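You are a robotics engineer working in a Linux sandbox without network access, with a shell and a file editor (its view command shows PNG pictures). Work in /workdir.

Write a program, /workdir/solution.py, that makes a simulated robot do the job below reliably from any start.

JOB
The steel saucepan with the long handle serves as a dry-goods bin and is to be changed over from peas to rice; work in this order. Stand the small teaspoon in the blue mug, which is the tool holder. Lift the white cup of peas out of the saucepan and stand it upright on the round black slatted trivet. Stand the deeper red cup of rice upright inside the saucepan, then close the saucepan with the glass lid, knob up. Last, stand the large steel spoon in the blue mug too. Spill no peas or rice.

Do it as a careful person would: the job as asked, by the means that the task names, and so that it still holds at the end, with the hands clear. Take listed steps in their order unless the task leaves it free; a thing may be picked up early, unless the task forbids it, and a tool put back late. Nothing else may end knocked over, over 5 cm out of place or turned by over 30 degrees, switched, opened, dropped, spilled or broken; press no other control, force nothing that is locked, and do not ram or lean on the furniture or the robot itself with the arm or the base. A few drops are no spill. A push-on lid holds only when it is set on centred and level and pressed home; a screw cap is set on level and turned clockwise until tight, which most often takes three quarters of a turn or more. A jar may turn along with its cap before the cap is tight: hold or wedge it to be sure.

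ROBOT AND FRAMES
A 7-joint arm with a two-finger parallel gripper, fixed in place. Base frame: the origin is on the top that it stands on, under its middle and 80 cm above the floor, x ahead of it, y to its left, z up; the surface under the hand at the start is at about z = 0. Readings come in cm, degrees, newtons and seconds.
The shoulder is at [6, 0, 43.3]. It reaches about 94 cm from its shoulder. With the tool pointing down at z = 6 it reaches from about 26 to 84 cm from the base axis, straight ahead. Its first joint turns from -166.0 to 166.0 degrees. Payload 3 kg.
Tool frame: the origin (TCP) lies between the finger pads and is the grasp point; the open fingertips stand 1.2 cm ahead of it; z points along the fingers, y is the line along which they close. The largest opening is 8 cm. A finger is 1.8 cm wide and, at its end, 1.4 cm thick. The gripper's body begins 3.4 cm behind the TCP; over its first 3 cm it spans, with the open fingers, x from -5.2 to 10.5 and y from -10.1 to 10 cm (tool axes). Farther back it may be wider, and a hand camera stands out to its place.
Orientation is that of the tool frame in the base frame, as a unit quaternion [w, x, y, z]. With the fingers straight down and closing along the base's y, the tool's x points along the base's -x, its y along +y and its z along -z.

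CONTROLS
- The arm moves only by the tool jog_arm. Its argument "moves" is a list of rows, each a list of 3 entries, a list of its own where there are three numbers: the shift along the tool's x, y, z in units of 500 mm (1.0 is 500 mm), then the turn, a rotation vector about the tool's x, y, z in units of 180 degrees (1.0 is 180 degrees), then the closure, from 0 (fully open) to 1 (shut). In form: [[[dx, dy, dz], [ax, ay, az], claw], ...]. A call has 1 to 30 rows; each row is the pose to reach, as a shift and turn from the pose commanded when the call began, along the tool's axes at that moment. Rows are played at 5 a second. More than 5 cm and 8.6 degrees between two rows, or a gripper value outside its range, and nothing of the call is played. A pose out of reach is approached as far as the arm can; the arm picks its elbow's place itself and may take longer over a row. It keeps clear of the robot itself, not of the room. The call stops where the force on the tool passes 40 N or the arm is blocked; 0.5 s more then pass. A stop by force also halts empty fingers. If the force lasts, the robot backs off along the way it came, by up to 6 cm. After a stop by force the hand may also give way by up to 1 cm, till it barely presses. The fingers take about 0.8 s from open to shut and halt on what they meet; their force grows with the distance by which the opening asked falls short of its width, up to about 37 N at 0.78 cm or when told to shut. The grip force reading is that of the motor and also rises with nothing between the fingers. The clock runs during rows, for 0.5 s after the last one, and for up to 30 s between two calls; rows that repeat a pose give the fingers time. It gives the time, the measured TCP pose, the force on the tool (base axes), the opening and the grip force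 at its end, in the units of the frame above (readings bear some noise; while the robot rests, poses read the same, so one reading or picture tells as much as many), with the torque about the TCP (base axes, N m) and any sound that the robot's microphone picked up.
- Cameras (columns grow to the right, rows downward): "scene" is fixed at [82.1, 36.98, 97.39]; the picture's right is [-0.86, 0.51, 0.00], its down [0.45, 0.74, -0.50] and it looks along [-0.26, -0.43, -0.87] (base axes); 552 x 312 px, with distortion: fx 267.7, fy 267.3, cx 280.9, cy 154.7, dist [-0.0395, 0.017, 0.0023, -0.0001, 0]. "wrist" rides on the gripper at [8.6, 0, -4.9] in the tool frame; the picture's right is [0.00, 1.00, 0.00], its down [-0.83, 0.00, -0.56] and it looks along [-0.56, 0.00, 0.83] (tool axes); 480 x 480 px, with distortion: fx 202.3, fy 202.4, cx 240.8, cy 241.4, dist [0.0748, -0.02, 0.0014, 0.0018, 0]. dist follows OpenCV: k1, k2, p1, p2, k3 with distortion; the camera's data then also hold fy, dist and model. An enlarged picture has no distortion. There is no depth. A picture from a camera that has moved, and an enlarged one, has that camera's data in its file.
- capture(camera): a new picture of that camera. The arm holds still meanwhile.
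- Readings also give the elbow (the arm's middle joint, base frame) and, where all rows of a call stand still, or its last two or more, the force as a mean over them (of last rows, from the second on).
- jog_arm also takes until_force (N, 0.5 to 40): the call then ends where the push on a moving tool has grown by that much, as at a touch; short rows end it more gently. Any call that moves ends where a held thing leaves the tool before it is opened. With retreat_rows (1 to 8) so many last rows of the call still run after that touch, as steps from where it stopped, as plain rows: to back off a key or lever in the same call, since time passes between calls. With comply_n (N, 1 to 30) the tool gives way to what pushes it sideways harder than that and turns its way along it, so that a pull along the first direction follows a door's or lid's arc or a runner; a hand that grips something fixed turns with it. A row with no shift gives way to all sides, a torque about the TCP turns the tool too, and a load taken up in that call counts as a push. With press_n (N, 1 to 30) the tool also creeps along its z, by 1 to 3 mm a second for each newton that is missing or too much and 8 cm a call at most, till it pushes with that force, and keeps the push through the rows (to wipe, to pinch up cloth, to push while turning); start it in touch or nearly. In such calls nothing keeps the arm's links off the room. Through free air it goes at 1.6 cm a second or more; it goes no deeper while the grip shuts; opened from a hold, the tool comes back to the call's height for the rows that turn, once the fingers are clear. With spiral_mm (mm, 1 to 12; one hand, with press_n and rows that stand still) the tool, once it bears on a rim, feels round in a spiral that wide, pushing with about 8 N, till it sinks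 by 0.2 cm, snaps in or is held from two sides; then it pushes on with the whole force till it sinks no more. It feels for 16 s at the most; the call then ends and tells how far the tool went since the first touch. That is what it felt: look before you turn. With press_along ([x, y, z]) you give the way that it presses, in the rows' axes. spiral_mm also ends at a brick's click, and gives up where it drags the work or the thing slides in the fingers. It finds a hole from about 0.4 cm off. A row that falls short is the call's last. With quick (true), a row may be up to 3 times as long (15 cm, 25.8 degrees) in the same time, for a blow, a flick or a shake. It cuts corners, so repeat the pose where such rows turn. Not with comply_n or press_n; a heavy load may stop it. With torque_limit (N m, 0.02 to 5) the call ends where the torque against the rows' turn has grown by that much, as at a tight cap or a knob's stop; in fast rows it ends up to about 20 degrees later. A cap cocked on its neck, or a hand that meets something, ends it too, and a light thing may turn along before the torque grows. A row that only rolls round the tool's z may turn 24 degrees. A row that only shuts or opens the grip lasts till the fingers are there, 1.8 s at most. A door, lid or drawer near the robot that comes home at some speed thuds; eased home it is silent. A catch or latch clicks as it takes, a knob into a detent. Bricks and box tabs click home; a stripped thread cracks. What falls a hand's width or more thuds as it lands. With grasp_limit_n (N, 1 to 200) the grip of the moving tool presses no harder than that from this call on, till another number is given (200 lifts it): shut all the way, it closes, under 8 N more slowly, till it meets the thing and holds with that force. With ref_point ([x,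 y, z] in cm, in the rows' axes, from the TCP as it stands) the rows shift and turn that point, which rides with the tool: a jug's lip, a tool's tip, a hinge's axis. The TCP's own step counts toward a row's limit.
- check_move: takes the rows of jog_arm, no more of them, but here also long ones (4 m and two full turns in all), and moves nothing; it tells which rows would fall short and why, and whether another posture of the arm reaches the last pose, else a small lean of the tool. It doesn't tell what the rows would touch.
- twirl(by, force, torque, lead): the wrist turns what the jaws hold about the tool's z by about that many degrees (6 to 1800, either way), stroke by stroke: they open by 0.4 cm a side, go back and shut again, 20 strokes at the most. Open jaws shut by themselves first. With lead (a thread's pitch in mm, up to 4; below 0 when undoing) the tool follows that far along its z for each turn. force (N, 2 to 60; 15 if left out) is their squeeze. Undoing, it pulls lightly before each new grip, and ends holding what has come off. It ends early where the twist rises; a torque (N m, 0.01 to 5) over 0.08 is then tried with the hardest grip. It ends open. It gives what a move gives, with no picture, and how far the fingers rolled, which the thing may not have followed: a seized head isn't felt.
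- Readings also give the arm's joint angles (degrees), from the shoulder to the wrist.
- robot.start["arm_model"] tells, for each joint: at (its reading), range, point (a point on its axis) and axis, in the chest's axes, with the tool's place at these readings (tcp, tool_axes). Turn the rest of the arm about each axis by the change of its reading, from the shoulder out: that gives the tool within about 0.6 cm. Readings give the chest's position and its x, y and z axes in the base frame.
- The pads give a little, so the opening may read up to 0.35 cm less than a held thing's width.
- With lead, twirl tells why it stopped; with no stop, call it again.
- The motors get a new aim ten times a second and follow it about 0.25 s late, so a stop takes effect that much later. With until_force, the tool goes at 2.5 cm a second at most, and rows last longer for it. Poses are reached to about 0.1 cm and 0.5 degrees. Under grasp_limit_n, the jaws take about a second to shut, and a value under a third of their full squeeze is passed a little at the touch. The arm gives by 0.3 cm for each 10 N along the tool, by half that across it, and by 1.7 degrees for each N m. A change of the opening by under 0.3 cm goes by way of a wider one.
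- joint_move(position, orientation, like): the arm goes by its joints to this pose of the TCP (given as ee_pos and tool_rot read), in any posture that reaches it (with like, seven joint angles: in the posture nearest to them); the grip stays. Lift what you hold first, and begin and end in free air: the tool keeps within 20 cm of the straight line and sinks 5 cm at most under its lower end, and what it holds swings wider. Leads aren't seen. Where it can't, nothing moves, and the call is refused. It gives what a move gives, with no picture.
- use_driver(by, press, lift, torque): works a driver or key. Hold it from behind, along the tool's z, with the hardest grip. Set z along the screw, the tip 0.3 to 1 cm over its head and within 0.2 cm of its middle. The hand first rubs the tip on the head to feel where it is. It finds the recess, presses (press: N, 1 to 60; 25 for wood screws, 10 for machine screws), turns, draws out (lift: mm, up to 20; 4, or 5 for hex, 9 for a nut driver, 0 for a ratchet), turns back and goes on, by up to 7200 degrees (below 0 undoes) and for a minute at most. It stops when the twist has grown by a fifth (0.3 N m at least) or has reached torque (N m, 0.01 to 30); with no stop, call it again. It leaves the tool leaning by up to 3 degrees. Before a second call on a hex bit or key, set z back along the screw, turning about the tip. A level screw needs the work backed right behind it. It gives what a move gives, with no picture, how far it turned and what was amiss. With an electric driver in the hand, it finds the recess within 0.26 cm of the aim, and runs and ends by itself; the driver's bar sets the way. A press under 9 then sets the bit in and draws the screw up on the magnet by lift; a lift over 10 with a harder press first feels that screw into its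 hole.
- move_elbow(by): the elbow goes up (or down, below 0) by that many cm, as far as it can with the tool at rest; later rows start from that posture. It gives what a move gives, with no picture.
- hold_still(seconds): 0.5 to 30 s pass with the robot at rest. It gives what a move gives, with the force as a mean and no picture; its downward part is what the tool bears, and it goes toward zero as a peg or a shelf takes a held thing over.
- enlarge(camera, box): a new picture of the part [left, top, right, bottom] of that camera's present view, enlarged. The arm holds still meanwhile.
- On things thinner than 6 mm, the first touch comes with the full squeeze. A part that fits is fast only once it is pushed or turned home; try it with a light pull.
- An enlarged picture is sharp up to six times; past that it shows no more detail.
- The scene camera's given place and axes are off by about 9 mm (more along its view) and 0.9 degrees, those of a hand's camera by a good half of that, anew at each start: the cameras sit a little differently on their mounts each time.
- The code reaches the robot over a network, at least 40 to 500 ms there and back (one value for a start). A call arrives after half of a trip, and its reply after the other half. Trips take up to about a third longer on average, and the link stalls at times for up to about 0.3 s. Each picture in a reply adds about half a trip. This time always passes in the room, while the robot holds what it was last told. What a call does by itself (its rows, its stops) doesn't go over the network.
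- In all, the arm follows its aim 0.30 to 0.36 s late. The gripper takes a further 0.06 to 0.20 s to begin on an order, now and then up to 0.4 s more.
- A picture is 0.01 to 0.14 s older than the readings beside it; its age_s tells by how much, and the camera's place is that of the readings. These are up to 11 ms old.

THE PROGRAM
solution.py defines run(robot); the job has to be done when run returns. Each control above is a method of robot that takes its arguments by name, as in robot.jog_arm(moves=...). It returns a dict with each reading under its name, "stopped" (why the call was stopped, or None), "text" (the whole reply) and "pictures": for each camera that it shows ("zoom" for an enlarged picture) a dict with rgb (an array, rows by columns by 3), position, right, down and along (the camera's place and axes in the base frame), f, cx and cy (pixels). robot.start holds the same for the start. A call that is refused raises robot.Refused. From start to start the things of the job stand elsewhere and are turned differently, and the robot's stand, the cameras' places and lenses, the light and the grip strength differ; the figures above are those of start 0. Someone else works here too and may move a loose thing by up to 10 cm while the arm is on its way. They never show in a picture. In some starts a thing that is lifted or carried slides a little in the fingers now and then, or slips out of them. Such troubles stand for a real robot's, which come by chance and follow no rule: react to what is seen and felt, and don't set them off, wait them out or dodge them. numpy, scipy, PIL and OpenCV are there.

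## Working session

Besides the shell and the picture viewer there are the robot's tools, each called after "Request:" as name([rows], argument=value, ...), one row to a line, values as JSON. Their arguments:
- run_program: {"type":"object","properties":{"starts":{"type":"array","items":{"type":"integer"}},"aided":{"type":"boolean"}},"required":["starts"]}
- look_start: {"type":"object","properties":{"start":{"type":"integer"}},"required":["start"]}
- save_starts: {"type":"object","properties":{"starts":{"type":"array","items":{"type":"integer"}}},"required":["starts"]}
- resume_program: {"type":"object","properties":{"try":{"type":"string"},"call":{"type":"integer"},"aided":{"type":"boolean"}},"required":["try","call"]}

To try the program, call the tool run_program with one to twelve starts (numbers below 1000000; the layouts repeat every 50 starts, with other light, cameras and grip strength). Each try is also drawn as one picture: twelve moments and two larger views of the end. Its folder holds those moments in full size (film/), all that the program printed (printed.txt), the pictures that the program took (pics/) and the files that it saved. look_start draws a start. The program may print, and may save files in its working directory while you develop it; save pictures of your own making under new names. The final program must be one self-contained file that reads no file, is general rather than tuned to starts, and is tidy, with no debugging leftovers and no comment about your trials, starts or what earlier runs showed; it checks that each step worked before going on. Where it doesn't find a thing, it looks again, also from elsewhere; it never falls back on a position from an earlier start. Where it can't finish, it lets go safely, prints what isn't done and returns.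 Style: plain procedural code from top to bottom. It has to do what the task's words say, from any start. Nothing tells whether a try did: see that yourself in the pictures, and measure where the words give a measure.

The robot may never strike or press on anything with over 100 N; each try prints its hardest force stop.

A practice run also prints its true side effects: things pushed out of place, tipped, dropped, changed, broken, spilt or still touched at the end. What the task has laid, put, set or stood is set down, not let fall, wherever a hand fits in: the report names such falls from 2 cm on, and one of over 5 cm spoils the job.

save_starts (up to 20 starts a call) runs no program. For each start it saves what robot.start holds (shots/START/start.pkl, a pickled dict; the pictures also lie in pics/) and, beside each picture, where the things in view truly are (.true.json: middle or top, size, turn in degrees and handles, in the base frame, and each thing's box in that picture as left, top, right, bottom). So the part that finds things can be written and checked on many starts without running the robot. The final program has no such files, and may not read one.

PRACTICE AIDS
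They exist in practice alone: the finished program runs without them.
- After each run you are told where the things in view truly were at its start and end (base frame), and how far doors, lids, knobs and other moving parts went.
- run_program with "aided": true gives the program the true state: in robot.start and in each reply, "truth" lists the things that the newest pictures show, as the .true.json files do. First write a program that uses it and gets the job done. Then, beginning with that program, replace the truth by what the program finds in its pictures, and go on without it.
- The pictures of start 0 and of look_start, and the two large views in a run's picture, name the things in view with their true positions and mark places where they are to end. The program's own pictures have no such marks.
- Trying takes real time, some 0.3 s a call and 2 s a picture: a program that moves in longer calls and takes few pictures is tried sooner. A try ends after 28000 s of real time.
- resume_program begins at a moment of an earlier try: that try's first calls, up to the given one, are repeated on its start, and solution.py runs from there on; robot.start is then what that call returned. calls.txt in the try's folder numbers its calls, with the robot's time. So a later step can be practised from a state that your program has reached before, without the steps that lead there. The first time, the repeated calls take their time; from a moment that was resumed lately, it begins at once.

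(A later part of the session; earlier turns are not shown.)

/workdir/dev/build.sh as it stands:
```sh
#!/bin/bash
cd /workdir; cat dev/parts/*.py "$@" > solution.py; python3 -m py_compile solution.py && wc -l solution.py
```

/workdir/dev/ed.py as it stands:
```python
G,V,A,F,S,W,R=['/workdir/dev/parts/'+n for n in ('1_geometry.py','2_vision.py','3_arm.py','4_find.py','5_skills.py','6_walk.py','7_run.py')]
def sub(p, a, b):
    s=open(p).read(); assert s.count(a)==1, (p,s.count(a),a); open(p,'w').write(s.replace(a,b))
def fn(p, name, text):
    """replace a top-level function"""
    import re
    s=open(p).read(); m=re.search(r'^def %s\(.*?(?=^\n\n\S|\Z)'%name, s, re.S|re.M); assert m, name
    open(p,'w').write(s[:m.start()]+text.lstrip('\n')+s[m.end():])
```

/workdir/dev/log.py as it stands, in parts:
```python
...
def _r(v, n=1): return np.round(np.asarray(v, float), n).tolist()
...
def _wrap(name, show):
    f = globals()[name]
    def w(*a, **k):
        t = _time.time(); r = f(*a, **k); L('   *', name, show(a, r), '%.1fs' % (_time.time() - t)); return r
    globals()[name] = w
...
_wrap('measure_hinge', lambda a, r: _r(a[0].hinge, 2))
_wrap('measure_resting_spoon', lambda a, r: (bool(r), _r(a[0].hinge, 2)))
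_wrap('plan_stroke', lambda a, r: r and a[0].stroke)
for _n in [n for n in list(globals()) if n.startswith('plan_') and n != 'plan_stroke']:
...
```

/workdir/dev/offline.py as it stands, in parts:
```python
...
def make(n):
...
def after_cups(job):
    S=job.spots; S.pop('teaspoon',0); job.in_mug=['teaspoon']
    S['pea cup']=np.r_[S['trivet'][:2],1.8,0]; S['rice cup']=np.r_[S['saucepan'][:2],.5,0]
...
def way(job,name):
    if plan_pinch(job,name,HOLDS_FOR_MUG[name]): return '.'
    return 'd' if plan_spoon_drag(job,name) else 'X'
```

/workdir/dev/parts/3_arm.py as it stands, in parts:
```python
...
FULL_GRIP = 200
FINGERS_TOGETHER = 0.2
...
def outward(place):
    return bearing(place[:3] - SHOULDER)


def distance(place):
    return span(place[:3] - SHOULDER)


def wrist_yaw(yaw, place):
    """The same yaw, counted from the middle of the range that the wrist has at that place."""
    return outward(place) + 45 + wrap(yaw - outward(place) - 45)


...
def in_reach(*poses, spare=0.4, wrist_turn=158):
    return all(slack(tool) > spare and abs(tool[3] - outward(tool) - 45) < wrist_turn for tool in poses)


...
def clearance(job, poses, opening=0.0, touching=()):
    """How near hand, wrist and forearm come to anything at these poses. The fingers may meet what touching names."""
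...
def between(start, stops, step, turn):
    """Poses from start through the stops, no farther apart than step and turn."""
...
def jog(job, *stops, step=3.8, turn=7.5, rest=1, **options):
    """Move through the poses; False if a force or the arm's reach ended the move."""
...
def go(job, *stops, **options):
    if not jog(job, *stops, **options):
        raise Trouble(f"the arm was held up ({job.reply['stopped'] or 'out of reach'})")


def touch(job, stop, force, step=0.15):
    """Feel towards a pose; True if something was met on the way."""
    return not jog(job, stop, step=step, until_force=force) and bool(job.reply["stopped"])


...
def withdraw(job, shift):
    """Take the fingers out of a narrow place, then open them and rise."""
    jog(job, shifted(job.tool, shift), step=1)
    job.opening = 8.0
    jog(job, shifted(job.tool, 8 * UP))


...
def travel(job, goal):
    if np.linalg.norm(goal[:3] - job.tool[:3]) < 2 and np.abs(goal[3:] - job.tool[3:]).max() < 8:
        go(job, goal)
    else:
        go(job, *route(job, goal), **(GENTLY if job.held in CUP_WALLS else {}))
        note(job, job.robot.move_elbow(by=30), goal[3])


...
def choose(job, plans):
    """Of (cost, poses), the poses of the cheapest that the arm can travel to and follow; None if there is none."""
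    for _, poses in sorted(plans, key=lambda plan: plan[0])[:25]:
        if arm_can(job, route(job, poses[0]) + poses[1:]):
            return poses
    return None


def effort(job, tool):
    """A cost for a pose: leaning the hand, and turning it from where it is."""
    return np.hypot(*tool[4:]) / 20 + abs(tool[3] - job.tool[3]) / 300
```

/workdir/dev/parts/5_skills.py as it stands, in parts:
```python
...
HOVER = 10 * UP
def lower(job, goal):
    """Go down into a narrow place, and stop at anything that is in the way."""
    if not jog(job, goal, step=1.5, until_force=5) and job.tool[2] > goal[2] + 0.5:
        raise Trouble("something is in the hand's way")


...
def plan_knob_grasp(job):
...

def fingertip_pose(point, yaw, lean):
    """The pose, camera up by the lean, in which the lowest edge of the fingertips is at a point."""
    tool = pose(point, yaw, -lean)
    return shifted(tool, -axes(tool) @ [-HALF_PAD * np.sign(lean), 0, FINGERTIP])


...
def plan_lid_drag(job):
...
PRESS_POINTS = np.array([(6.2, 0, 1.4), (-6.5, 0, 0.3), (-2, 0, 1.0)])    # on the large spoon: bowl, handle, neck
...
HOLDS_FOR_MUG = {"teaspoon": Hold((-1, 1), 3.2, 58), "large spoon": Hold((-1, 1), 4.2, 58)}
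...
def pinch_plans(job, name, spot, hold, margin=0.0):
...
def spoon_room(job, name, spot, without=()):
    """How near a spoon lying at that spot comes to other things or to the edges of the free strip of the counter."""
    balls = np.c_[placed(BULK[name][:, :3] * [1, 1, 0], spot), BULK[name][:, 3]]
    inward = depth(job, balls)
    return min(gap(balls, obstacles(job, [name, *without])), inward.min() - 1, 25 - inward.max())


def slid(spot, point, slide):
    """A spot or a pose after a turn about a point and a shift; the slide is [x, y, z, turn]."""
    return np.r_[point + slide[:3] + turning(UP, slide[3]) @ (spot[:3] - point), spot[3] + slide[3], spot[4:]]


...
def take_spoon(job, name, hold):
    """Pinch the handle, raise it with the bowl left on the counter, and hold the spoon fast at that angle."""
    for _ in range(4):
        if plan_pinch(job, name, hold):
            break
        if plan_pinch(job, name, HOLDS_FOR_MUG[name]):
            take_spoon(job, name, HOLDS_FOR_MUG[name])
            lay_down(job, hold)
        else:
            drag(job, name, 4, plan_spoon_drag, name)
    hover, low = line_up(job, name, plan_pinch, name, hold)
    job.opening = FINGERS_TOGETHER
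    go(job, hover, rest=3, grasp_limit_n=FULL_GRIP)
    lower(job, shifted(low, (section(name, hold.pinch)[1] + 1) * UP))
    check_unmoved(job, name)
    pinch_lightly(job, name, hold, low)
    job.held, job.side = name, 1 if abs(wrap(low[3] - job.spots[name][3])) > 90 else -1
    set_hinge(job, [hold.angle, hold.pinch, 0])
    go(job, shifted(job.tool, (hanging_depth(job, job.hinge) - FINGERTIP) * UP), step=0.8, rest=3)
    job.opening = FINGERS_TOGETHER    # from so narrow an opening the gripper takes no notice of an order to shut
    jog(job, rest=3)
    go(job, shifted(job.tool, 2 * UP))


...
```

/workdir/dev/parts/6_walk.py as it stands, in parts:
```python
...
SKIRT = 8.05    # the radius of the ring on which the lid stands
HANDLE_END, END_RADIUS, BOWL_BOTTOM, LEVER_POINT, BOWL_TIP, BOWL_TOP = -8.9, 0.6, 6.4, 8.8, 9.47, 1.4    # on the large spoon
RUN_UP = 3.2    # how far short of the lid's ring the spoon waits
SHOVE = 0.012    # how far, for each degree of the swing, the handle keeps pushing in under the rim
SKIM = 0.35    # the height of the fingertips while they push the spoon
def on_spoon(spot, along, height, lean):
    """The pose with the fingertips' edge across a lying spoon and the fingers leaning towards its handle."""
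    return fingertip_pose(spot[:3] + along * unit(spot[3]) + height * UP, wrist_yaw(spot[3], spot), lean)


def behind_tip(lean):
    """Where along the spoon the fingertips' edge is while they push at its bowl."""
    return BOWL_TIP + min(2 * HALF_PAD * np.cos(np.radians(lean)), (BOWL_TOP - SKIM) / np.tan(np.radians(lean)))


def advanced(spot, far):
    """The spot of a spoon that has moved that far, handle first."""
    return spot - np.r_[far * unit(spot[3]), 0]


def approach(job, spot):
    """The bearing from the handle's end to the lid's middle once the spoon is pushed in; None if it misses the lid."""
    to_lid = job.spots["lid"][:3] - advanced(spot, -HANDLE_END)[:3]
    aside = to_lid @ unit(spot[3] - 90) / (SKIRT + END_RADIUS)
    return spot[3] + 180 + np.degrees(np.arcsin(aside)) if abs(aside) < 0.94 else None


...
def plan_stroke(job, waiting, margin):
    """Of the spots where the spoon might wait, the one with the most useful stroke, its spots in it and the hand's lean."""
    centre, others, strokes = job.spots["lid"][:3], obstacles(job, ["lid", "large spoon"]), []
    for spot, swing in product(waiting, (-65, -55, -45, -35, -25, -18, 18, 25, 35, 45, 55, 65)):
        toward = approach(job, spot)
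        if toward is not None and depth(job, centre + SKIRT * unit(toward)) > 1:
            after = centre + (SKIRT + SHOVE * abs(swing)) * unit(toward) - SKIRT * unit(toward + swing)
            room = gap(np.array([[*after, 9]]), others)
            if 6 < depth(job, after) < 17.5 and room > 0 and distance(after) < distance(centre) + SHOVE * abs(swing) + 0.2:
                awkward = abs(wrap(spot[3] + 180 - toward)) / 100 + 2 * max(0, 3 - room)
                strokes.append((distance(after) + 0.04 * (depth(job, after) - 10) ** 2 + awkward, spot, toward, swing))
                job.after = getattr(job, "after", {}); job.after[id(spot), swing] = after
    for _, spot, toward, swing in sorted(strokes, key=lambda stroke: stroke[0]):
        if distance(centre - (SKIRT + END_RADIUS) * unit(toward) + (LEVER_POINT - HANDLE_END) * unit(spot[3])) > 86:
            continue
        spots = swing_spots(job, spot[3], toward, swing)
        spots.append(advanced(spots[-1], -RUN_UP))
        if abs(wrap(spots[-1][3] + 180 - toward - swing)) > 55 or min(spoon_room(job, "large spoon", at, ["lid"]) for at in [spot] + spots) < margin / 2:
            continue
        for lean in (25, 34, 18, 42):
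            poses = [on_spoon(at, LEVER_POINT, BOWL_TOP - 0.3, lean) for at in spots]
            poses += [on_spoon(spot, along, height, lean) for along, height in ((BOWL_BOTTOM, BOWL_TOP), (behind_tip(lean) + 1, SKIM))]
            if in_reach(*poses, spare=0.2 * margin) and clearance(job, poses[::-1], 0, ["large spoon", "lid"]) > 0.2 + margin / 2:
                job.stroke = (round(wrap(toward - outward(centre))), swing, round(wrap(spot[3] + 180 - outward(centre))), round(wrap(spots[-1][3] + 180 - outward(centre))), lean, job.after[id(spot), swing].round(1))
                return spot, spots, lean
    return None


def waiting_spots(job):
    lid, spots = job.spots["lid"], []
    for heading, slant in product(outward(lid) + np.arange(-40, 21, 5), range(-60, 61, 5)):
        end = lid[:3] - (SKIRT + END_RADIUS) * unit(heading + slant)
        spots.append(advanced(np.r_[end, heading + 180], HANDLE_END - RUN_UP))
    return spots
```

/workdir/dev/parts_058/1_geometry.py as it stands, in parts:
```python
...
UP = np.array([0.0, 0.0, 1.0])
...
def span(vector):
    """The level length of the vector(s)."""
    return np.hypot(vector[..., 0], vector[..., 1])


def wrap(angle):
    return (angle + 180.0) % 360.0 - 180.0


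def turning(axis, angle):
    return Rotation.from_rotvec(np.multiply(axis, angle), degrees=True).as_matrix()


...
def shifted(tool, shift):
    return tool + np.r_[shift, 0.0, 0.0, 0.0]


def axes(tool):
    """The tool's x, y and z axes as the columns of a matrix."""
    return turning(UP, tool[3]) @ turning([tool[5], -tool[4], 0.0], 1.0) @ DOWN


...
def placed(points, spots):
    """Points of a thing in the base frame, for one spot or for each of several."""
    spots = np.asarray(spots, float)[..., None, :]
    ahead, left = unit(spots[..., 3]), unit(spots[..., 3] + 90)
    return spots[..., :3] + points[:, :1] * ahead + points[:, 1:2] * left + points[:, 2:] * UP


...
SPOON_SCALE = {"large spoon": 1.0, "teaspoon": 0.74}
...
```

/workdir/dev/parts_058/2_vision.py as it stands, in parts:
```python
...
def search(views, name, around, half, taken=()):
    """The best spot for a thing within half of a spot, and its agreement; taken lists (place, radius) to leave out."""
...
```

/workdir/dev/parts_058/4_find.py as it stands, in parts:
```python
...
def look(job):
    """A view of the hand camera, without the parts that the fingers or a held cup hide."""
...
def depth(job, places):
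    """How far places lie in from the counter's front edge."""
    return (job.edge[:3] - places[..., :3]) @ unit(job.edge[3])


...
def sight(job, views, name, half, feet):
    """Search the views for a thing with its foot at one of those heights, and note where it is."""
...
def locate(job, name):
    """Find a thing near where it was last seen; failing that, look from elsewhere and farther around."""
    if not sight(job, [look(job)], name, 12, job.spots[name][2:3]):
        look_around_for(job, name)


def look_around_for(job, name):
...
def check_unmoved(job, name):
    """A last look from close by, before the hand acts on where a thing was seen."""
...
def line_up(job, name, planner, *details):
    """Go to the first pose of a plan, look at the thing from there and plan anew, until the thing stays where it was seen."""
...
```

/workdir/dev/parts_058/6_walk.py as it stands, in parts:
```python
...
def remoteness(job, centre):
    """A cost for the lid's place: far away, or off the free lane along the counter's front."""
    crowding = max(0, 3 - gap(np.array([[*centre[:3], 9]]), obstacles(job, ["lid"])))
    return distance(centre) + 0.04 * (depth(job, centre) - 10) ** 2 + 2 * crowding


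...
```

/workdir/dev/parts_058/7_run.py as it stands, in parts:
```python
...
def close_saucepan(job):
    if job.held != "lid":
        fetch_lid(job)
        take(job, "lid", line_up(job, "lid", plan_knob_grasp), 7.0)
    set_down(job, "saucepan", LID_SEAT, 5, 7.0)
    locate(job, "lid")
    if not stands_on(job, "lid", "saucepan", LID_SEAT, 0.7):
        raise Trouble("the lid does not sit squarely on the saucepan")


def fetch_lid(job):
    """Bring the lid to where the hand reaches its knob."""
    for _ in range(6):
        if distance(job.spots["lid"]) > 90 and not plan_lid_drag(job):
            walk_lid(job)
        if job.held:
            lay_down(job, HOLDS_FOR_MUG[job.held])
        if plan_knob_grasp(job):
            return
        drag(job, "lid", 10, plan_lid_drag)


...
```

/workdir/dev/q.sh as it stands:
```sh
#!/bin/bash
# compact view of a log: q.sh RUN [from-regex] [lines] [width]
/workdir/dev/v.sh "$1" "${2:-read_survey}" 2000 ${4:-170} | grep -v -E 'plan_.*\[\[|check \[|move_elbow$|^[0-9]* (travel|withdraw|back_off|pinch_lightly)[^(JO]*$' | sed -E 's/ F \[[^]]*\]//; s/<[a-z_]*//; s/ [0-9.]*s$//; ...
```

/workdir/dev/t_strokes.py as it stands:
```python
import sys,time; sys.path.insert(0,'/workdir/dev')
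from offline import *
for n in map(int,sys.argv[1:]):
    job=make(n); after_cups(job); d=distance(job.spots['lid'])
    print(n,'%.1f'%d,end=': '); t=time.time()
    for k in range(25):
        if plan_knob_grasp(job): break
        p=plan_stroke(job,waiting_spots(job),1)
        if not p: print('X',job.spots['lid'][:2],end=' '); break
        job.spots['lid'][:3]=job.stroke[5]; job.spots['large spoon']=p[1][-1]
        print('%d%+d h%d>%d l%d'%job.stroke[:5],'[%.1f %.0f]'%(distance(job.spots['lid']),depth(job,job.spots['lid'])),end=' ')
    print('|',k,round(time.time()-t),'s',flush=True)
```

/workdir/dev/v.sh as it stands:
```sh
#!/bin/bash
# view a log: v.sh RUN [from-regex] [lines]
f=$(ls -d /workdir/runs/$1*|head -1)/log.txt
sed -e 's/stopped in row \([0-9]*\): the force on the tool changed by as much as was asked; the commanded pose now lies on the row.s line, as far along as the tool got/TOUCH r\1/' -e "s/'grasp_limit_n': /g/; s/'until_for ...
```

```bash
cd /workdir && python3 - <<'E'
import sys; sys.path.insert(0,'dev')
from ed import *
fn(S,'drag','''
def rub(job, force, *stops, **pace):
    """Bear down with a force, then move level through the poses and keep up that force."""
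    press = dict(press_n=force, press_along=(-UP @ axes(job.tool)).tolist())
    jog(job, rest=5, **press)
    jog(job, *[shifted(stop, (job.tool[2] - stop[2]) * UP) for stop in stops], rest=2, **pace, **press)


def drag(job, name, force, planner, *details):
    """Press the shut fingertips onto a thing and slide it."""
    hover, start, end = line_up(job, name, planner, *details)
    job.opening = FINGERS_TOGETHER
    go(job, hover, rest=3, grasp_limit_n=FULL_GRIP)
    lower(job, shifted(start, 1.5 * UP))
    check_unmoved(job, name)
    if touch(job, shifted(start, -1.0 * UP), 2):
        rub(job, force, end, step=0.6, turn=2.5)
        job.spots[name] = job.spots[name] + np.r_[(end - start)[:2] / 2, 0, 0]
    withdraw(job, 3 * UP)
    locate(job, name)
''')
fn(S,'plan_spoon_drag','''
def apart(spot, other):
    """A measure for the shift and the turn between two spots."""
    return span(spot - other) + abs(wrap(spot[3] - other[3])) / 2


def spots_around(spot):
    return [spot + np.r_[turning(UP, outward(spot)) @ [ahead, left, 0], turn]
            for ahead, left, turn in product(range(-26, 15, 2), range(-14, 15, 2), range(-90, 91, 30))]


def plan_slide(job, name, goals):
    """Poses that slide a spoon to the first of those spots that it can be slid to."""
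    spot, presses = job.spots[name], PRESS_POINTS * SPOON_SCALE[name]
    least = min(0.6, spoon_room(job, name, spot) - 0.2)
    points, starts = placed(presses, spot), []
    for point in points:
        tools = [fingertip_pose(point, wrist_yaw(spot[3] + yaw, point), lean)
                 for yaw, lean in product(range(0, 360, 15), (0, -LEANS[0], *LEANS))]
        starts.append([tool for tool in tools if depth(job, point) > 0.8 and in_reach(tool) and clearance(job, [tool], 0, [name]) > 0.4])
    for goal in goals:
        for point, target, tools in zip(points, placed(presses, goal), starts):
            slide, plans = np.r_[target - point, wrap(goal[3] - spot[3])], []
            if tools and all(spoon_room(job, name, slid(spot, point, part * slide)) > least for part in np.linspace(1, 0.1, 10)):
                for start in tools:
                    end = slid(start, point, slide)
                    if in_reach(end, spare=0.2) and clearance(job, [end], 0, [name]) > 0.4:
                        room = clearance(job, between(start, [end], 3, 15), 0, [name])
                        askew = abs(np.sin(np.radians(start[3] - spot[3])))
                        plans += [(effort(job, start) + askew - min(room, 2), [shifted(start, HOVER), start, end])] * bool(room > 0.4)
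            poses = choose(job, plans)
            if poses:
                return poses
    return None


def plan_slide_to_pinch(job, name):
    """The shortest slide that brings a spoon to where its handle can be pinched."""
    spots = sorted(spots_around(job.spots[name]), key=lambda spot: apart(spot, job.spots[name]))
    return plan_slide(job, name, (spot for margin, spot in product((1.5, 0.5), spots[1:])
                                  if spoon_room(job, name, spot) > margin / 2 and pinch_plans(job, name, spot, HOLDS_FOR_MUG[name], margin)))
''')
sub(S,"drag(job, name, 4, plan_spoon_drag, name)","drag(job, name, 4, plan_slide_to_pinch, name)")
sub(S,"def fingertip_pose(","LEANS = (18, 25, 34, 42)    # of a hand that reaches out with its fingertips\n\n\ndef fingertip_pose(")
sub(S,"along the counter\n\n\nLEANS","along the counter\n\nLEANS")
s=open(W).read()
s=s.replace("SKIRT + END_RADIUS","TUCKED").replace("2 * TUCKED - SHOVE","SKIRT + TUCKED - SHOVE")
s=s.replace("HANDLE_END, END_RADIUS, BOWL_BOTTOM, LEVER_POINT, BOWL_TIP, BOWL_TOP = -8.9, 0.6, 6.4, 8.8, 9.47, 1.4    # on the large spoon",
"HANDLE_END, BOWL_BOTTOM, LEVER_POINT, BOWL_TIP, BOWL_TOP = -8.9, 6.4, 8.9, 9.47, 1.4    # on the large spoon\nTUCKED = 8.8    # from the lid's middle to the middle of the handle's round end, when that is under the rim")
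s=s.replace("(TUCKED)","TUCKED").replace("SHOVE = 0.012","SHOVE = 0.008").replace("advanced(spots[-1], -RUN_UP)","advanced(spots[-1], -5.5)")
s+='''

def plan_slide_to_wait(job, goal):
    """The slide that brings the large spoon to a spot, or else nearest to it."""
    now = job.spots["large spoon"]
    nearer = sorted((spot for spot in spots_around(now) if apart(spot, goal) < apart(now, goal) - 3), key=lambda spot: apart(spot, goal))
    return plan_slide(job, "large spoon", [goal] * bool(abs(wrap(goal[3] - now[3])) < 100) + nearer)


def watch(job):
    """Find the lid and the spoon in one picture."""
    travel(job, on_spoon(job.spots["large spoon"], BOWL_BOTTOM, 15, 38))
    view = look(job)
    for name in ("lid", "large spoon"):
        if not sight(job, [view], name, 12, (0,)):
            look_around_for(job, name)


def make_stroke(job, waiting, spots, lean):
    push, tucked = behind_tip(lean), spots[0]
    job.opening = FINGERS_TOGETHER
    travel(job, on_spoon(waiting, push + 1, 3, lean))
    lower(job, on_spoon(waiting, push + 1, SKIM, lean))
    jog(job, on_spoon(tucked, push, SKIM, lean), step=0.4, until_force=8)
    stages = [(push + 0.3, SKIM + 0.3), (push, BOWL_TOP + 0.6), (LEVER_POINT, BOWL_TOP + 0.6)]
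    go(job, *[on_spoon(tucked, along, height, lean) for along, height in stages], step=0.6)
    job.spots["large spoon"] = tucked
    if touch(job, on_spoon(tucked, LEVER_POINT, BOWL_TOP - 0.6, lean), 3):
        *swing, out = [on_spoon(spot, LEVER_POINT, BOWL_TOP, lean) for spot in spots[1:]]
        rub(job, 13, *swing, step=0.4, turn=2.5)
        rub(job, 3, out, step=0.7)
        job.spots["large spoon"] = spots[-1]
    jog(job, shifted(job.tool, 1.2 * UP), step=0.3)


def walk_lid(job):
    for _ in range(30):
        stroke = plan_stroke(job, waiting_spots(job), 1)
        if plan_knob_grasp(job) or not stroke:
            return
        for _ in range(5):
            if apart(job.spots["large spoon"], stroke[0]) > 2.5:
                drag(job, "large spoon", 4, plan_slide_to_wait, stroke[0])
        watch(job)
        stroke = plan_stroke(job, [job.spots["large spoon"]], 0)
        if stroke:
            make_stroke(job, *stroke)
            watch(job)
'''
open(W,'w').write(s)
fn(R,'fetch_lid','''
def fetch_lid(job):
    """Bring the lid to where the hand reaches its knob."""
    for _ in range(6):
        if distance(job.spots["lid"]) > 90 and not plan_lid_drag(job):
            walk_lid(job)
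        if plan_knob_grasp(job):
            return
        drag(job, "lid", 10, plan_lid_drag)
''')
sub('dev/log.py',"_wrap('measure_resting_spoon', lambda a, r: (bool(r), _r(a[0].hinge, 2)))\n","")
sub('dev/offline.py',"plan_spoon_drag","plan_slide_to_pinch")
E
sed -n 1,75p dev/parts/6_walk.py | grep -n "TUCKED"; cat > /tmp/s.py <<'E'
import sys,time; sys.path.insert(0,'/workdir/dev')
from offline import *
def apply(job,name,p):
    _,a,b=p; s=job.spots[name]; turn=b[3]-a[3]
    job.spots[name]=np.r_[(b[:3]+turning(UP,turn)@(s[:3]-a[:3]))[:2],0,s[3]+turn]; job.tool=shifted(b,HOVER)
for n in map(int,sys.argv[1:]):
    job=make(n); after_cups(job); d=distance(job.spots['lid'])
    print(n,'%.1f'%d,job.spots['large spoon'].round(),end=': '); t=time.time()
    for k in range(25):
        if plan_knob_grasp(job): break
        p=plan_stroke(job,waiting_spots(job),1)
        if not p: print('X',job.spots['lid'][:2],end=' '); break
        for i in range(5):
            if apart(job.spots['large spoon'],p[0])>2.5:
                t1=time.time(); q=plan_slide_to_wait(job,p[0])
                if q is None: print('NOSLIDE',job.spots['large spoon'].round(),p[0].round(),end=' '); break
                apply(job,'large spoon',q); print('s' if k else 's%d(%.0fs)'%(q[2][3]-q[1][3],time.time()-t1),end='')
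        p=plan_stroke(job,[job.spots['large spoon']],0)
        if not p: print('x',end=' '); break
        job.spots['lid'][:3]=job.stroke[5]; job.spots['large spoon']=p[1][-1]
        print('[%.1f %.0f]'%(distance(job.spots['lid']),depth(job,job.spots['lid'])),end=' ')
    print('|',k,round(time.time()-t),'s',flush=True)
E
cp /tmp/s.py dev/t_strokes.py
python3 /tmp/s.py 4 7 18 19 22 25 32 36 > /tmp/o1 & python3 /tmp/s.py 12 33 31 14 5 27 28 37 > /tmp/o2; wait; cat /tmp/o1 /tmp/o2
```

```text
10:TUCKED = 8.8    # from the lid's middle to the middle of the handle's round end, when that is under the rim
34:    aside = to_lid @ unit(spot[3] - 90) / TUCKED
42:        end = far_edge - (SKIRT + TUCKED - SHOVE * abs(done)) * unit(toward + done)
62:        if distance(centre - TUCKED * unit(toward) + (LEVER_POINT - HANDLE_END) * unit(spot[3])) > 86:
4 100.3 [58.  5.  0. 73.]: s89(1s)s23(1s)[97.6 15] s[96.5 12] s[94.1 14] s[93.0 10] s[90.3 14] s[89.2 10] s[86.5 15] s[85.4 10] | 8 25 s
7 96.5 [ 65.  -0.   0. 180.]: s-24(1s)[95.4 10] s[92.7 14] s[91.6 11] s[89.4 14] s[88.3 11] s[85.6 15] | 6 18 s
18 98.9 [ 70.  -3.   0. -21.]: s-90(1s)s-60(1s)s-1(0s)[96.2 13] s[95.0 11] s[92.3 15] s[91.2 12] s[88.8 14] s[87.7 10] s[85.0 14] | 7 22 s
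19 102.9 [ 65.   5.   0. 105.]: s82(1s)[100.2 14] s[99.0 11] s[96.3 15] s[95.2 12] s[92.8 14] s[91.7 9] s[89.0 14] s[87.9 10] s[85.2 15] | 9 25 s
22 101.6 [ 82.  -4.   0. 163.]: s3(0s)[99.7 8] s[97.8 12] s[95.4 15] s[94.3 11] s[92.1 14] s[90.9 11] s[88.2 15] s[87.1 12] s[84.7 14] | 9 26 s
25 104.3 [ 39.  42.   0. 140.]: s72(1s)[102.6 11] s[100.2 13] s[98.2 9] s[95.6 13] s[93.2 16] s[92.5 11] s[89.4 15] s[88.6 12] s[85.5 16] | 9 25 s
32 104.0 [ 54.   5.   0. -89.]: s-90(1s)s6(1s)[101.8 11] s[99.6 14] s[98.7 11] s[96.0 15] s[95.2 12] s[92.8 14] s[91.6 11] s[88.9 15] s[87.8 12] s[85.4 14] | 10 27 s
36 96.5 [  56.    2.    0. -119.]: s-54(1s)[93.8 15] s[92.7 12] s[90.3 14] s[89.2 10] s[86.5 14] s[85.4 10] | 6 17 s
12 105.5 [58. 50.  0. 43.]: s-90(1s)s-90(1s)s11(0s)[102.8 14] s[100.1 16] s[99.4 11] s[96.3 15] s[95.7 10] s[93.3 13] s[90.8 16] s[90.2 11] s[87.1 15] s[86.1 10] s[83.0 14] | 11 32 s
33 107.4 [68. -5.  0.  2.]: s90(1s)s89(0s)[105.2 15] s[103.8 11] s[101.6 14] s[100.2 11] s[97.5 15] s[96.4 10] s[93.7 15] s[92.6 11] s[90.4 14] s[89.3 11] s[86.6 15] s[85.5 12] | 12 33 s
31 107.6 [68. -4.  0.  7.]: s90(1s)s90(0s)x | 0 2 s
14 108.1 [  69.    4.    0. -125.]: s-60(1s)s11(0s)[106.1 14] s[105.0 10] s[102.3 14] s[101.2 10] s[98.5 14] s[97.4 11] s[94.7 15] s[93.6 10] s[90.9 14] s[89.4 9] s[86.7 14] s[84.8 9] | 12 28 s
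5 109.3 [ 70.  -0.   0. 180.]: s1(1s)[108.2 13] s[107.1 10] s[104.4 14] s[103.3 9] s[100.6 14] s[99.5 10] s[96.8 15] s[95.7 11] s[93.5 14] s[92.4 11] s[89.7 15] s[88.6 10] s[85.9 14] s[84.8 10] | 14 36 s
27 110.6 [ 80.  -0.   0. 180.]: s1(1s)[110.1 13] s[109.6 16] X [115.6  -1.8] | 2 6 s
28 110.2 [ 80.  -0.   0. 180.]: X [116.2   1.8] | 0 3 s
37 110.8 [ 80.  -0.   0. 180.]: X [116.8   0. ] | 0 2 s
```

```bash
cd /workdir && python3 - <<'E'
import sys; sys.path.insert(0,'dev')
from ed import *
sub(W,'''            if apart(job.spots["large spoon"], stroke[0]) > 2.5:
                drag(job, "large spoon", 4, plan_slide_to_wait, stroke[0])
''','''            drag(job, "large spoon", 4, plan_slide_to_wait, stroke[0])
            if apart(job.spots["large spoon"], stroke[0]) < 2:
                break
''')
sub('dev/t_strokes.py',"            if apart(job.spots['large spoon'],p[0])>2.5:\n","            if i==0 or apart(job.spots['large spoon'],p[0])>2:\n")
E
cat > dev/w.sh <<'E'
#!/bin/bash
# strokes of a run: plan, then the truth of lid and spoon at each stage
for r in "$@"; do for d in /workdir/runs/$r*; do echo "== $d"; /workdir/dev/v.sh $(basename $d) read_survey 9000 600 | python3 -c "
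import sys,re,numpy as np
lid=sp=None;out='';on=False;plan='';seen={};drags=0
def st():
    end=np.array(sp[:2])-8.9*np.array([np.cos(np.radians(sp[2])),np.sin(np.radians(sp[2]))])
    return np.hypot(*(end-lid[:2]))
T=open('$d/log.txt').read()
m=re.search(r'saucepanlid\(\[([-\d.]+),([-\d.]+),[\d.]+\],[-\d.]+,(\d+)',T); lid=np.array(list(map(float,m.groups())))
m=re.search(r' spoon\(\[([-\d.]+),([-\d.]+),[\d.]+\],([-\d.]+),(\d+)',T); sp=list(map(float,m.groups()))
k=0
for l in sys.stdin:
    l=l.strip()
    m=re.search(r'saucepanlid\(\[([-\d.]+),([-\d.]+),[\d.]+\],[-\d.]+,(\d+)',l)
    if m: lid=np.array(list(map(float,m.groups())))
    m=re.search(r' spoon\(\[([-\d.]+),([-\d.]+),[\d.]+\],([-\d.]+),(\d+)',l)
    if m: sp=list(map(float,m.groups()))
    m=re.search(r'search \(.(lid|large spoon).,\[([-\d.]*),([-\d.]*),[-\d.]*,([-\d.]*)\],([\d.]*)',l)
    if m: seen[m.group(1)]=list(map(float,m.groups()[1:]))
    if 'touch<drag' in l: drags+=1
    if 'plan_stroke' in l:
        plan=re.sub(r'.*stroke ','',l).replace('array','').replace(',0. ]','').replace(' ','').replace(',([',' >').split(')')[0]
        if 'None' in l: print('  no stroke')
    if 'touch<make_stroke' in l:
        a,b=seen['lid'],seen['large spoon']
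        out='dr%d err L%+.1f%+.1f S%+.1f%+.1f%+.0f %s | r%.2f %s'%(drags,a[0]-lid0[0],a[1]-lid0[1],b[0]-sp0[0],b[1]-sp0[1],(b[2]-sp0[2]+180)%360-180,plan,st(),'' if 'TOUCH' in l else 'NOTOUCH'); k=0; drags=0
    if 'lower<make_stroke' in l: lid0=lid; sp0=sp
    if 'rub<make_stroke' in l:
        k+=1
        if k<=2: out+=' t%d/%d r%.2f'%(lid[2],sp[3],st())+(' h%d'%(sp[2]%360-180) if k==2 else '')
        if k==4: out+=' => %.1f,%.1f d%.1f'%(lid[0],lid[1],np.hypot(lid[0]-6,lid[1])); print(out)
    if re.search('stroke|drag|watch',l) and re.search('stopped|OOR',l) or re.search('(mug|saucepan|cupof[a-z]*)\(',l) and re.search('stroke|drag|watch',l): print('   !'+re.sub(r'; the commanded.*?one','',l)[:200])
"; done; done
E
dev/build.sh dev/log.py
```

```text
1336 solution.py
```

Request:
run_program(starts=[5,32], aided=true)

```text
start 5: the program ran to its end; ended at 402 s after 240 calls; force stops 0; side effects: none; picture: runs/061_start5/film.png
truly, at the start (base frame, cm): teaspoon middle [84.1, 4.9, 0.7], turned 88.0 degrees; mug middle [85.0, -22.8, 4.8], turned -90.0 degrees; cup of peas middle [67.0, -19.0, 4.3], turned 180.0 degrees; trivet middle [33.8, -7.7, 0.9], turned -8.0 degrees; cup of rice middle [49.4, -26.3, 4.3], turned 153.0 degrees; saucepan middle [67.0, -27.4, 4.9], turned -90.0 degrees; saucepan lid middle [115.3, 2.8, 2.9], turned 55.0 degrees; spoon middle [69.7, -0.1, 0.9], turned 180.0 degrees; quail egg middle [27.2, -40.8, 18.1], turned -32.0 degrees; quail egg middle [29.7, -42.7, 18.5], turned -31.0 degrees; aluminium pot middle [25.0, -41.5, 18.4], turned 180.0 degrees; quail egg middle [24.4, -41.9, 17.7], turned 29.0 degrees; quail egg middle [27.0, -43.7, 17.5], turned -151.0 degrees; skimmer middle [16.3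, -38.5, 24.2], turned 149.0 degrees; quail egg middle [26.8, -45.9, 20.0], turned 25.0 degrees; left burner knob middle [25.0, -18.9, 5.1], turned to 0.0 degrees (shut 0.0, open 160.0)
truly, at the end (base frame, cm): teaspoon middle [56.0, 3.5, 0.7], turned 90.0 degrees; mug middle [85.0, -22.8, 4.8], turned -90.0 degrees; cup of peas middle [67.0, -19.0, 4.3], turned 180.0 degrees; trivet middle [33.8, -7.7, 0.9], turned -8.0 degrees; cup of rice middle [49.4, -26.3, 4.3], turned 153.0 degrees; saucepan middle [67.0, -27.4, 4.9], turned -90.0 degrees; saucepan lid middle [115.3, 2.8, 2.9], turned 55.0 degrees; spoon middle [54.7, 1.6, 0.9], turned -89.0 degrees; left burner knob middle [25.0, -18.9, 5.1], turned to 0.0 degrees (shut 0.0, open 160.0)
truly, parts that move: left burner knob turns from 0 (shut) to 160 (open) degrees: 0 at the start, 0 to 0 on the way, 0 at the end
Trouble: the teaspoon has moved.
Trouble: the teaspoon slipped out of the fingers.
Trouble: the hand finds no way to the teaspoon.
Trouble: something is in the hand's way.
Trouble: something is in the hand's way.
Trouble: something is in the hand's way.
Trouble: something is in the hand's way.
Trouble: something is in the hand's way.
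Trouble: something is in the hand's way.
Trouble: something is in the hand's way.
Trouble: something is in the hand's way.
Trouble: something is in the hand's way.
Trouble: something is in the hand's way.
Trouble: something is in the hand's way.
Not done: teaspoon into the mug, pea cup onto the trivet, rice cup into the saucepan, lid onto the saucepan, large spoon into the mug.

start 32: the program ran to its end; ended at 1235 s after 575 calls; force stops 0; side effects: none; picture: runs/061_start32/film.png
truly, at the start (base frame, cm): teaspoon middle [82.1, 3.3, 0.7], turned 1.0 degrees; mug middle [74.2, -16.2, 4.8], turned -109.0 degrees; cup of peas middle [57.0, -19.0, 4.3], turned 180.0 degrees; trivet middle [36.0, 4.1, 0.9], turned -176.0 degrees; cup of rice middle [40.5, -16.2, 4.3], turned 18.0 degrees; saucepan middle [57.0, -27.3, 4.9], turned -90.0 degrees; saucepan lid middle [109.9, 5.2, 2.9], turned -85.0 degrees; spoon middle [53.6, 4.6, 0.9], turned -89.0 degrees
truly, at the end (base frame, cm): teaspoon middle [72.0, -14.2, 7.5], turned -3.0 degrees; mug middle [74.2, -16.2, 4.8], turned -109.0 degrees; cup of peas middle [36.0, 4.0, 5.6], turned 180.0 degrees; trivet middle [36.0, 4.1, 0.9], turned -176.0 degrees; cup of rice middle [57.3, -19.3, 4.8], turned 34.0 degrees; saucepan middle [57.0, -27.3, 4.9], turned -90.0 degrees; saucepan lid middle [57.0, -19.2, 12.0], turned -13.0 degrees; spoon middle [72.4, -14.0, 9.5], turned -15.0 degrees; garlic bulb middle [88.0, -21.0, 4.4], turned -160.0 degrees; mortar middle [75.0, -38.0, 4.3], turned 180.0 degrees; carrot middle [98.0, -31.0, 3.4], turned -172.0 degrees; wooden board middle [98.0, -25.0, 0.9], turned -178.0 degrees; peeled quail egg middle [88.8, -43.3, 1.7], turned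 0.0 degrees; onion middle [108.0, -20.0, 5.7], turned 180.0 degrees
truly, parts that move: left pot cupboard door turns from 0 (shut) to 108 (open) degrees: 0 at the start, 0 to 0 on the way, 0 at the end; left burner knob turns from 0 (shut) to 160 (open) degrees: 0 at the start, 0 to 0 on the way, 0 at the end
Trouble: the teaspoon slipped out of the fingers.
```

```bash
cd /workdir && dev/w.sh 061_start32; dev/q.sh 061_start5 read_survey 60 200
```

```text
== /workdir/runs/061_start32
  no stroke
dr3 err L-0.1-0.1 S-0.1-0.0+1 (-59,25,6,-15,25 >107.5,2.5,0.] | r8.82  t2/4 r8.85 t13/15 r9.39 h-9 => 107.4,2.8 d101.4
dr1 err L-0.1-0.0 S-0.2-0.0+0 (-52,25,4,-18,25 >1.053e+02,-1.000e-01,0.000e+00] | r8.85  t3/5 r8.93 t13/15 r9.21 h-14 => 105.3,0.1 d99.3
dr1 err L-0.1+0.0 S-0.1+0.0+1 (31,-25,-24,0,25 >104.2,3.5,0.] | r8.80  t3/5 r8.85 t10/11 r9.23 h0 => 104.2,3.6 d98.3
dr1 err L-0.1+0.1 S-0.1+0.0+0 (-56,35,5,-27,25 >101.4,-0.4,0.] | r8.91  t1/3 r8.97 t10/12 r9.35 h-25 => 101.4,-0.4 d95.4
dr1 err L-0.1+0.0 S-0.1+0.1+0 (36,-25,-25,-3,25 >100.1,3.,0.] | r8.77  t2/4 r8.91 t10/11 r9.22 h-4 => 100.1,2.8 d94.1
dr1 err L-0.1+0.0 S-0.1-0.0+0 (-52,25,4,-19,25 >98.,-0.1,0.] | r8.86  t2/4 r8.94 t10/12 r9.20 h-17 => 98.0,0.0 d92.0
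dr1 err L-0.2+0.0 S-0.1+0.1+1 (35,-25,-24,-2,25 >96.7,3.3,0.] | r8.92  t3/5 r8.89 t11/12 r9.19 h-2 => 96.6,3.3 d90.7
dr1 err L-0.0+0.0 S-0.1-0.0-0 (-55,35,5,-28,25 >93.9,-0.9,0.] | r8.82  t2/4 r8.95 t9/11 r9.24 h-26 => 93.9,-0.8 d87.9
dr1 err L-0.1-0.0 S-0.2-0.0+1 (36,-25,-25,-3,25 >92.6,2.5,0.] | r8.99  t2/4 r9.07 t10/12 r9.32 h-4 => 92.6,2.4 d86.6
dr1 err L-0.1-0.0 S-0.1+0.0-0 (-55,25,-1,-24,25 >90.4,-0.4,0.] | r8.58  t3/5 r8.66 t13/14 r9.04 h-25 => 90.4,-0.7 d84.4
 * read_survey ([],[-0.29,-0.05,-0.27,0.4,-0.31,0.06],[74.6,13.7,0.0,90.2])
 * plan_pinch None
 * plan_pinch None
 * search ('teaspoon',[84.06,5.02,0.0,88.38],0.5)
24 drag {g200} [84.2,-0.33,11.61] w 0.22 
25 lower {u5} [84.13,-0.18,3.14] w 0.22 teaspoon([85.3,-3.3,0.7],88.0,5)
 * search ('teaspoon',[85.21,-3.28,0.0,87.88],0.72)
 * plan_pinch None
 * plan_pinch None
 * search ('teaspoon',[85.31,-3.23,0.0,87.93],0.61)
35 drag {g200} [85.82,1.78,12.5] w 0.29 
36 lower {u5} [85.68,1.72,3.88] w 0.29 
 * search ('teaspoon',[85.46,-3.25,0.0,85.8],0.43)
38 touch {u2} [85.8,1.79,2.51] w 0.29 TOUCH r13 teaspoon([85.3,-3.3,0.7],88.0,2)
39 rub {p4} [85.79,1.87,2.43] w 0.29 teaspoon([85.3,-3.3,1.0],88.0,6)
40 rub {p4} [81.8,3.85,2.43] w 0.29 teaspoon([81.4,-1.3,1.0],89.0,6)
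41 withdraw [81.62,3.77,5.15] w 0.29 teaspoon([81.2,-1.3,0.7],89.0,0)
 * search ('teaspoon',[81.17,-1.82,0.0,89.68],0.5)
 * search ('teaspoon',[81.17,-1.1,0.0,88.93],0.6)
51 take_spoon {g200} [81.13,-4.92,11.15] w 0.21 
52 lower {u5} [81.0,-4.84,2.24] w 0.21 
 * search ('teaspoon',[75.45,-2.0,0.0,178.88],0.36)
54 touch {u3} [81.13,-4.99,1.88] w 0.21 TOUCH r6 teaspoon([81.2,-1.3,0.7],89.0,2)
55 pinch_lightly [81.05,-4.97,2.46] w 0.21 teaspoon([81.2,-1.3,0.7],89.0,0)
57 touch {u2} [81.18,-4.91,1.25] w 2.14 TOUCH r12 
59 take_spoon [81.19,-5.06,10.57] w 0.85 f1.4 teaspoon([81.2,-3.2,5.9],89.0,59)
60 take_spoon [81.19,-5.05,10.57] w 0.14 teaspoon([81.4,-7.0,0.7],90.0,18)
 * search ('teaspoon',[81.42,-6.95,0.0,88.18],0.43)
 * plan_pinch None
 * search ('teaspoon',[81.5,-7.12,0.0,88.75],0.56)
 * plan_pinch None
 * plan_pinch None
 * search ('teaspoon',[81.47,-7.12,0.0,88.56],0.57)
80 drag {g200} [81.65,-2.05,12.56] w 0.21 
81 lower {u5} [81.63,-1.97,3.93] w 0.21 
 * search ('teaspoon',[82.05,-7.0,0.0,93.64],0.19)
83 touch {u2} [81.57,-2.11,2.4] w 0.19 TOUCH r13 teaspoon([81.3,-7.0,0.7],89.0,5)
84 rub {p4} [81.65,-2.1,2.36] w 0.19 
85 rub {p4} [70.78,2.38,2.36] w 0.19 teaspoon([70.4,-2.6,0.7],89.0,6) spoon([62.5,-0.8,0.9],-148.0,0)
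86 rub {p4} [60.3,6.76,2.35] w 0.19 teaspoon([60.0,1.8,0.7],89.0,6) spoon([56.9,1.2,0.9],-107.0,0)
87 rub {p4} [56.36,8.42,2.36] w 0.19 teaspoon([56.0,3.5,0.7],89.0,6) spoon([54.8,1.5,0.9],-89.0,0)
 * search ('teaspoon',[56.46,3.38,0.0,94.56],0.41)
 * search ('teaspoon',[54.53,-0.37,0.0,268.25],0.51)
 * search ('teaspoon',[56.01,3.46,0.0,89.32],0.6)
 * search ('teaspoon',[55.89,3.53,0.0,89.3],0.45)
107 take_spoon {g200} [55.83,-0.29,11.17] w 0.16 
108 lower {u5} [55.73,-0.37,3.0] w 0.16 TOUCH r7 
 * search ('teaspoon',[55.94,3.48,0.0,88.94],0.45)
118 take_spoon {g200} [55.83,-0.41,11.3] w 0.19 
119 lower {u5} [55.99,-0.32,2.99] w 0.19 TOUCH r8 
 * search ('teaspoon',[55.94,3.51,0.0,89.12],0.48)
129 take_spoon {g200} [55.89,-0.27,11.18] w 0.23 
130 lower {u5} [55.89,-0.3,2.98] w 0.23 TOUCH r7 
 * search ('teaspoon',[55.96,3.53,0.0,89.11],0.46)
140 take_spoon {g200} [55.86,-0.34,11.22] w 0.14 
141 lower {u5} [56.01,-0.36,2.98] w 0.14 f0.6 TOUCH r7 teaspoon([56.0,3.5,0.7],89.0,3)
 * search ('teaspoon',[55.94,3.68,0.0,89.12],0.45)
151 take_spoon {g200} [55.83,-0.09,11.23] w 0.1 
152 lower {u5} [55.92,-0.19,2.98] w 0.1 TOUCH r7 teaspoon([56.0,3.5,0.7],89.0,5) spoon([54.8,1.5,0.9],-88.0,2)
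153 back_off [55.84,-0.12,9.07] w 0.1 spoon([54.7,1.5,0.9],-88.0,0)<string>:31: SyntaxWarning: invalid escape sequence '\('
```

```bash
cd /workdir && sed -i "s/re.search('(mug|saucepan|cupof\[a-z\]\*)\\\\(',l)/re.search(r'(mug|saucepan|cupof[a-z]*)\\\\(',l)/" dev/w.sh; dev/v.sh 061_start5 '^54 ' 9 220; dev/v.sh 061_start32 read_survey 70 220 | grep -v -E 'plan_|travel|move_elbow' | head -50
```

```text
54 touch<pinch_lightly {u3} [81.13,-4.99,1.88] F [-0.1,-0.5,0.7] w 0.21 TOUCH r6 teaspoon([81.2,-1.3,0.7],89.0,2)
55 pinch_lightly<take_spoon [81.05,-4.97,2.46] F [-0.1,-0.7,0.2] w 0.21 teaspoon([81.2,-1.3,0.7],89.0,0)
56 pinch_lightly<take_spoon [81.05,-4.99,2.46] F [-0.3,0.3,0.1] w 2.14 
57 touch<pinch_lightly {u2} [81.18,-4.91,1.25] F [1.1,0.3,0.9] w 2.14 TOUCH r12 
58 pinch_lightly<take_spoon [81.18,-4.91,1.26] F [-0.1,0.2,0.4] w 0.85 f1.8 
59 take_spoon<stand_spoon [81.19,-5.06,10.57] F [0.3,-0.2,-0.4] w 0.85 f1.4 teaspoon([81.2,-3.2,5.9],89.0,59)
60 take_spoon<stand_spoon [81.19,-5.05,10.57] F [-0.3,-0.2,-0.4] w 0.14 teaspoon([81.4,-7.0,0.7],90.0,18)
61 back_off [81.18,-4.89,16.7] F [-1.1,-0.4,-0.7] w 0.14 
62 back_off {g200} [81.03,-4.92,22.7] F [-0.3,0.2,-0.9] w 8.0 
 * read_survey ([],[0.31,0.26,-0.09,-0.51,-0.15,-0.36],[72.9,13.9,0.0,90.0]) 15.3s
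 * search ('teaspoon',[82.19,3.32,0.0,1.7],0.75) 1.1s
25 take_spoon<stand_spoon {g200} [78.32,3.27,11.22] F [-0.6,-0.1,0.0] w 0.21 
26 lower<take_spoon {u5} [78.22,3.23,2.23] F [-0.1,0.1,0.1] w 0.21 
 * search ('teaspoon',[78.04,12.5,0.0,251.14],0.25) 1.1s
28 touch<pinch_lightly {u3} [78.27,3.2,1.83] F [0.2,0.8,0.2] w 0.21 TOUCH r5 teaspoon([82.2,3.3,0.7],1.0,4)
29 pinch_lightly<take_spoon [78.34,3.26,2.52] F [-1.2,0.5,0.5] w 0.21 teaspoon([82.2,3.3,0.7],1.0,0)
30 pinch_lightly<take_spoon [78.34,3.25,2.51] F [-0.3,0.0,0.1] w 2.09 
31 touch<pinch_lightly {u2} [78.35,3.23,1.24] F [0.3,-0.5,0.4] w 2.09 TOUCH r11 
32 pinch_lightly<take_spoon [78.35,3.24,1.24] F [0.5,1.0,0.7] w 0.84 f1.8 teaspoon([82.2,3.3,0.7],1.0,4)
33 take_spoon<stand_spoon [78.39,3.23,10.57] F [0.0,0.2,0.6] w 0.84 f2.3 teaspoon([80.6,3.3,5.8],2.0,57)
34 take_spoon<stand_spoon [78.39,3.23,10.56] F [-0.1,-0.1,1.0] w 0.79 
35 take_spoon<stand_spoon [78.36,3.12,12.65] F [-0.5,0.2,-0.6] w 0.79 teaspoon([80.5,3.2,7.9],2.0,57)
38 back_off [77.92,1.1,32.69] F [0.9,0.6,0.5] w 0.15 
39 back_off {g200} [77.92,1.1,32.67] F [-0.6,-0.1,0.5] w 8.01 
 * search ('teaspoon',[74.42,12.8,0.0,357.44],0.23) 1.2s
 * search ('teaspoon',[68.12,4.35,0.0,18.7],0.56) 1.7s
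 * search ('teaspoon',[66.72,4.0,0.0,21.12],0.45) 1.1s
57 take_spoon<stand_spoon {g200} [63.23,2.58,11.22] F [-0.5,0.2,-0.1] w 0.31 
58 lower<take_spoon {u5} [63.06,2.48,2.25] F [-0.5,-0.1,0.2] w 0.31 teaspoon([67.7,4.3,0.6],21.0,176)
 * search ('teaspoon',[63.24,7.37,0.0,223.07],0.15) 1.1s
60 touch<pinch_lightly {u3} [63.23,2.57,1.76] F [0.2,-0.4,-0.7] w 0.31 TOUCH r7 teaspoon([67.7,4.3,0.5],21.0,173)
61 pinch_lightly<take_spoon [63.21,2.52,2.29] F [0.1,0.1,0.4] w 0.31 teaspoon([67.8,4.3,0.6],21.0,176)
62 pinch_lightly<take_spoon [63.21,2.52,2.29] F [-0.2,0.8,-0.3] w 2.09 teaspoon([67.8,4.3,0.8],21.0,176)
63 touch<pinch_lightly {u2} [63.21,2.63,1.24] F [-1.1,0.4,1.3] w 2.09 TOUCH r10 
64 pinch_lightly<take_spoon [63.21,2.63,1.24] F [0.0,-0.6,-0.2] w 0.96 
65 pinch_lightly<take_spoon [63.21,2.63,1.25] F [0.4,-0.1,-0.1] w 1.9 
66 pinch_lightly<take_spoon [63.21,2.63,1.25] F [0.4,0.1,0.3] w 0.87 f5.3 
67 pinch_lightly<take_spoon [63.21,2.63,1.25] F [-0.2,0.2,0.0] w 1.9 
68 pinch_lightly<take_spoon [63.21,2.63,1.24] F [-0.5,-0.3,-0.4] w 0.9 f4.1 
69 pinch_lightly<take_spoon [63.21,2.63,1.25] F [0.1,-0.5,0.0] w 1.88 
70 pinch_lightly<take_spoon [63.21,2.63,1.24] F [-0.1,-0.3,-0.4] w 1.02 
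71 pinch_lightly<take_spoon [63.21,2.63,1.25] F [0.1,-0.1,-0.3] w 1.93 
72 pinch_lightly<take_spoon [63.21,2.63,1.24] F [-0.1,-0.5,-0.3] w 0.89 f4.3 
73 pinch_lightly<take_spoon [63.21,2.63,1.25] F [-0.5,0.0,0.2] w 1.78 
74 pinch_lightly<take_spoon [63.21,2.63,1.24] F [0.6,-0.4,0.3] w 0.88 f4.1 
75 take_spoon<stand_spoon [63.22,2.52,10.52] F [-0.6,0.2,0.2] w 0.88 f3.8 teaspoon([65.3,3.3,6.0],21.0,127)
76 take_spoon<stand_spoon [63.22,2.52,10.51] F [0.0,-0.3,-1.2] w 0.88 f4.0 
77 take_spoon<stand_spoon [63.11,2.4,12.55] F [-0.1,-0.2,-1.0] w 0.88 f4.1 teaspoon([65.2,3.2,8.0],21.0,127)
 * search ('mug',[74.7,-14.52,0.0,252.0],0.8) 0.0s
 * measure_hinge [58.0,4.75,0.0] 2.8s
```

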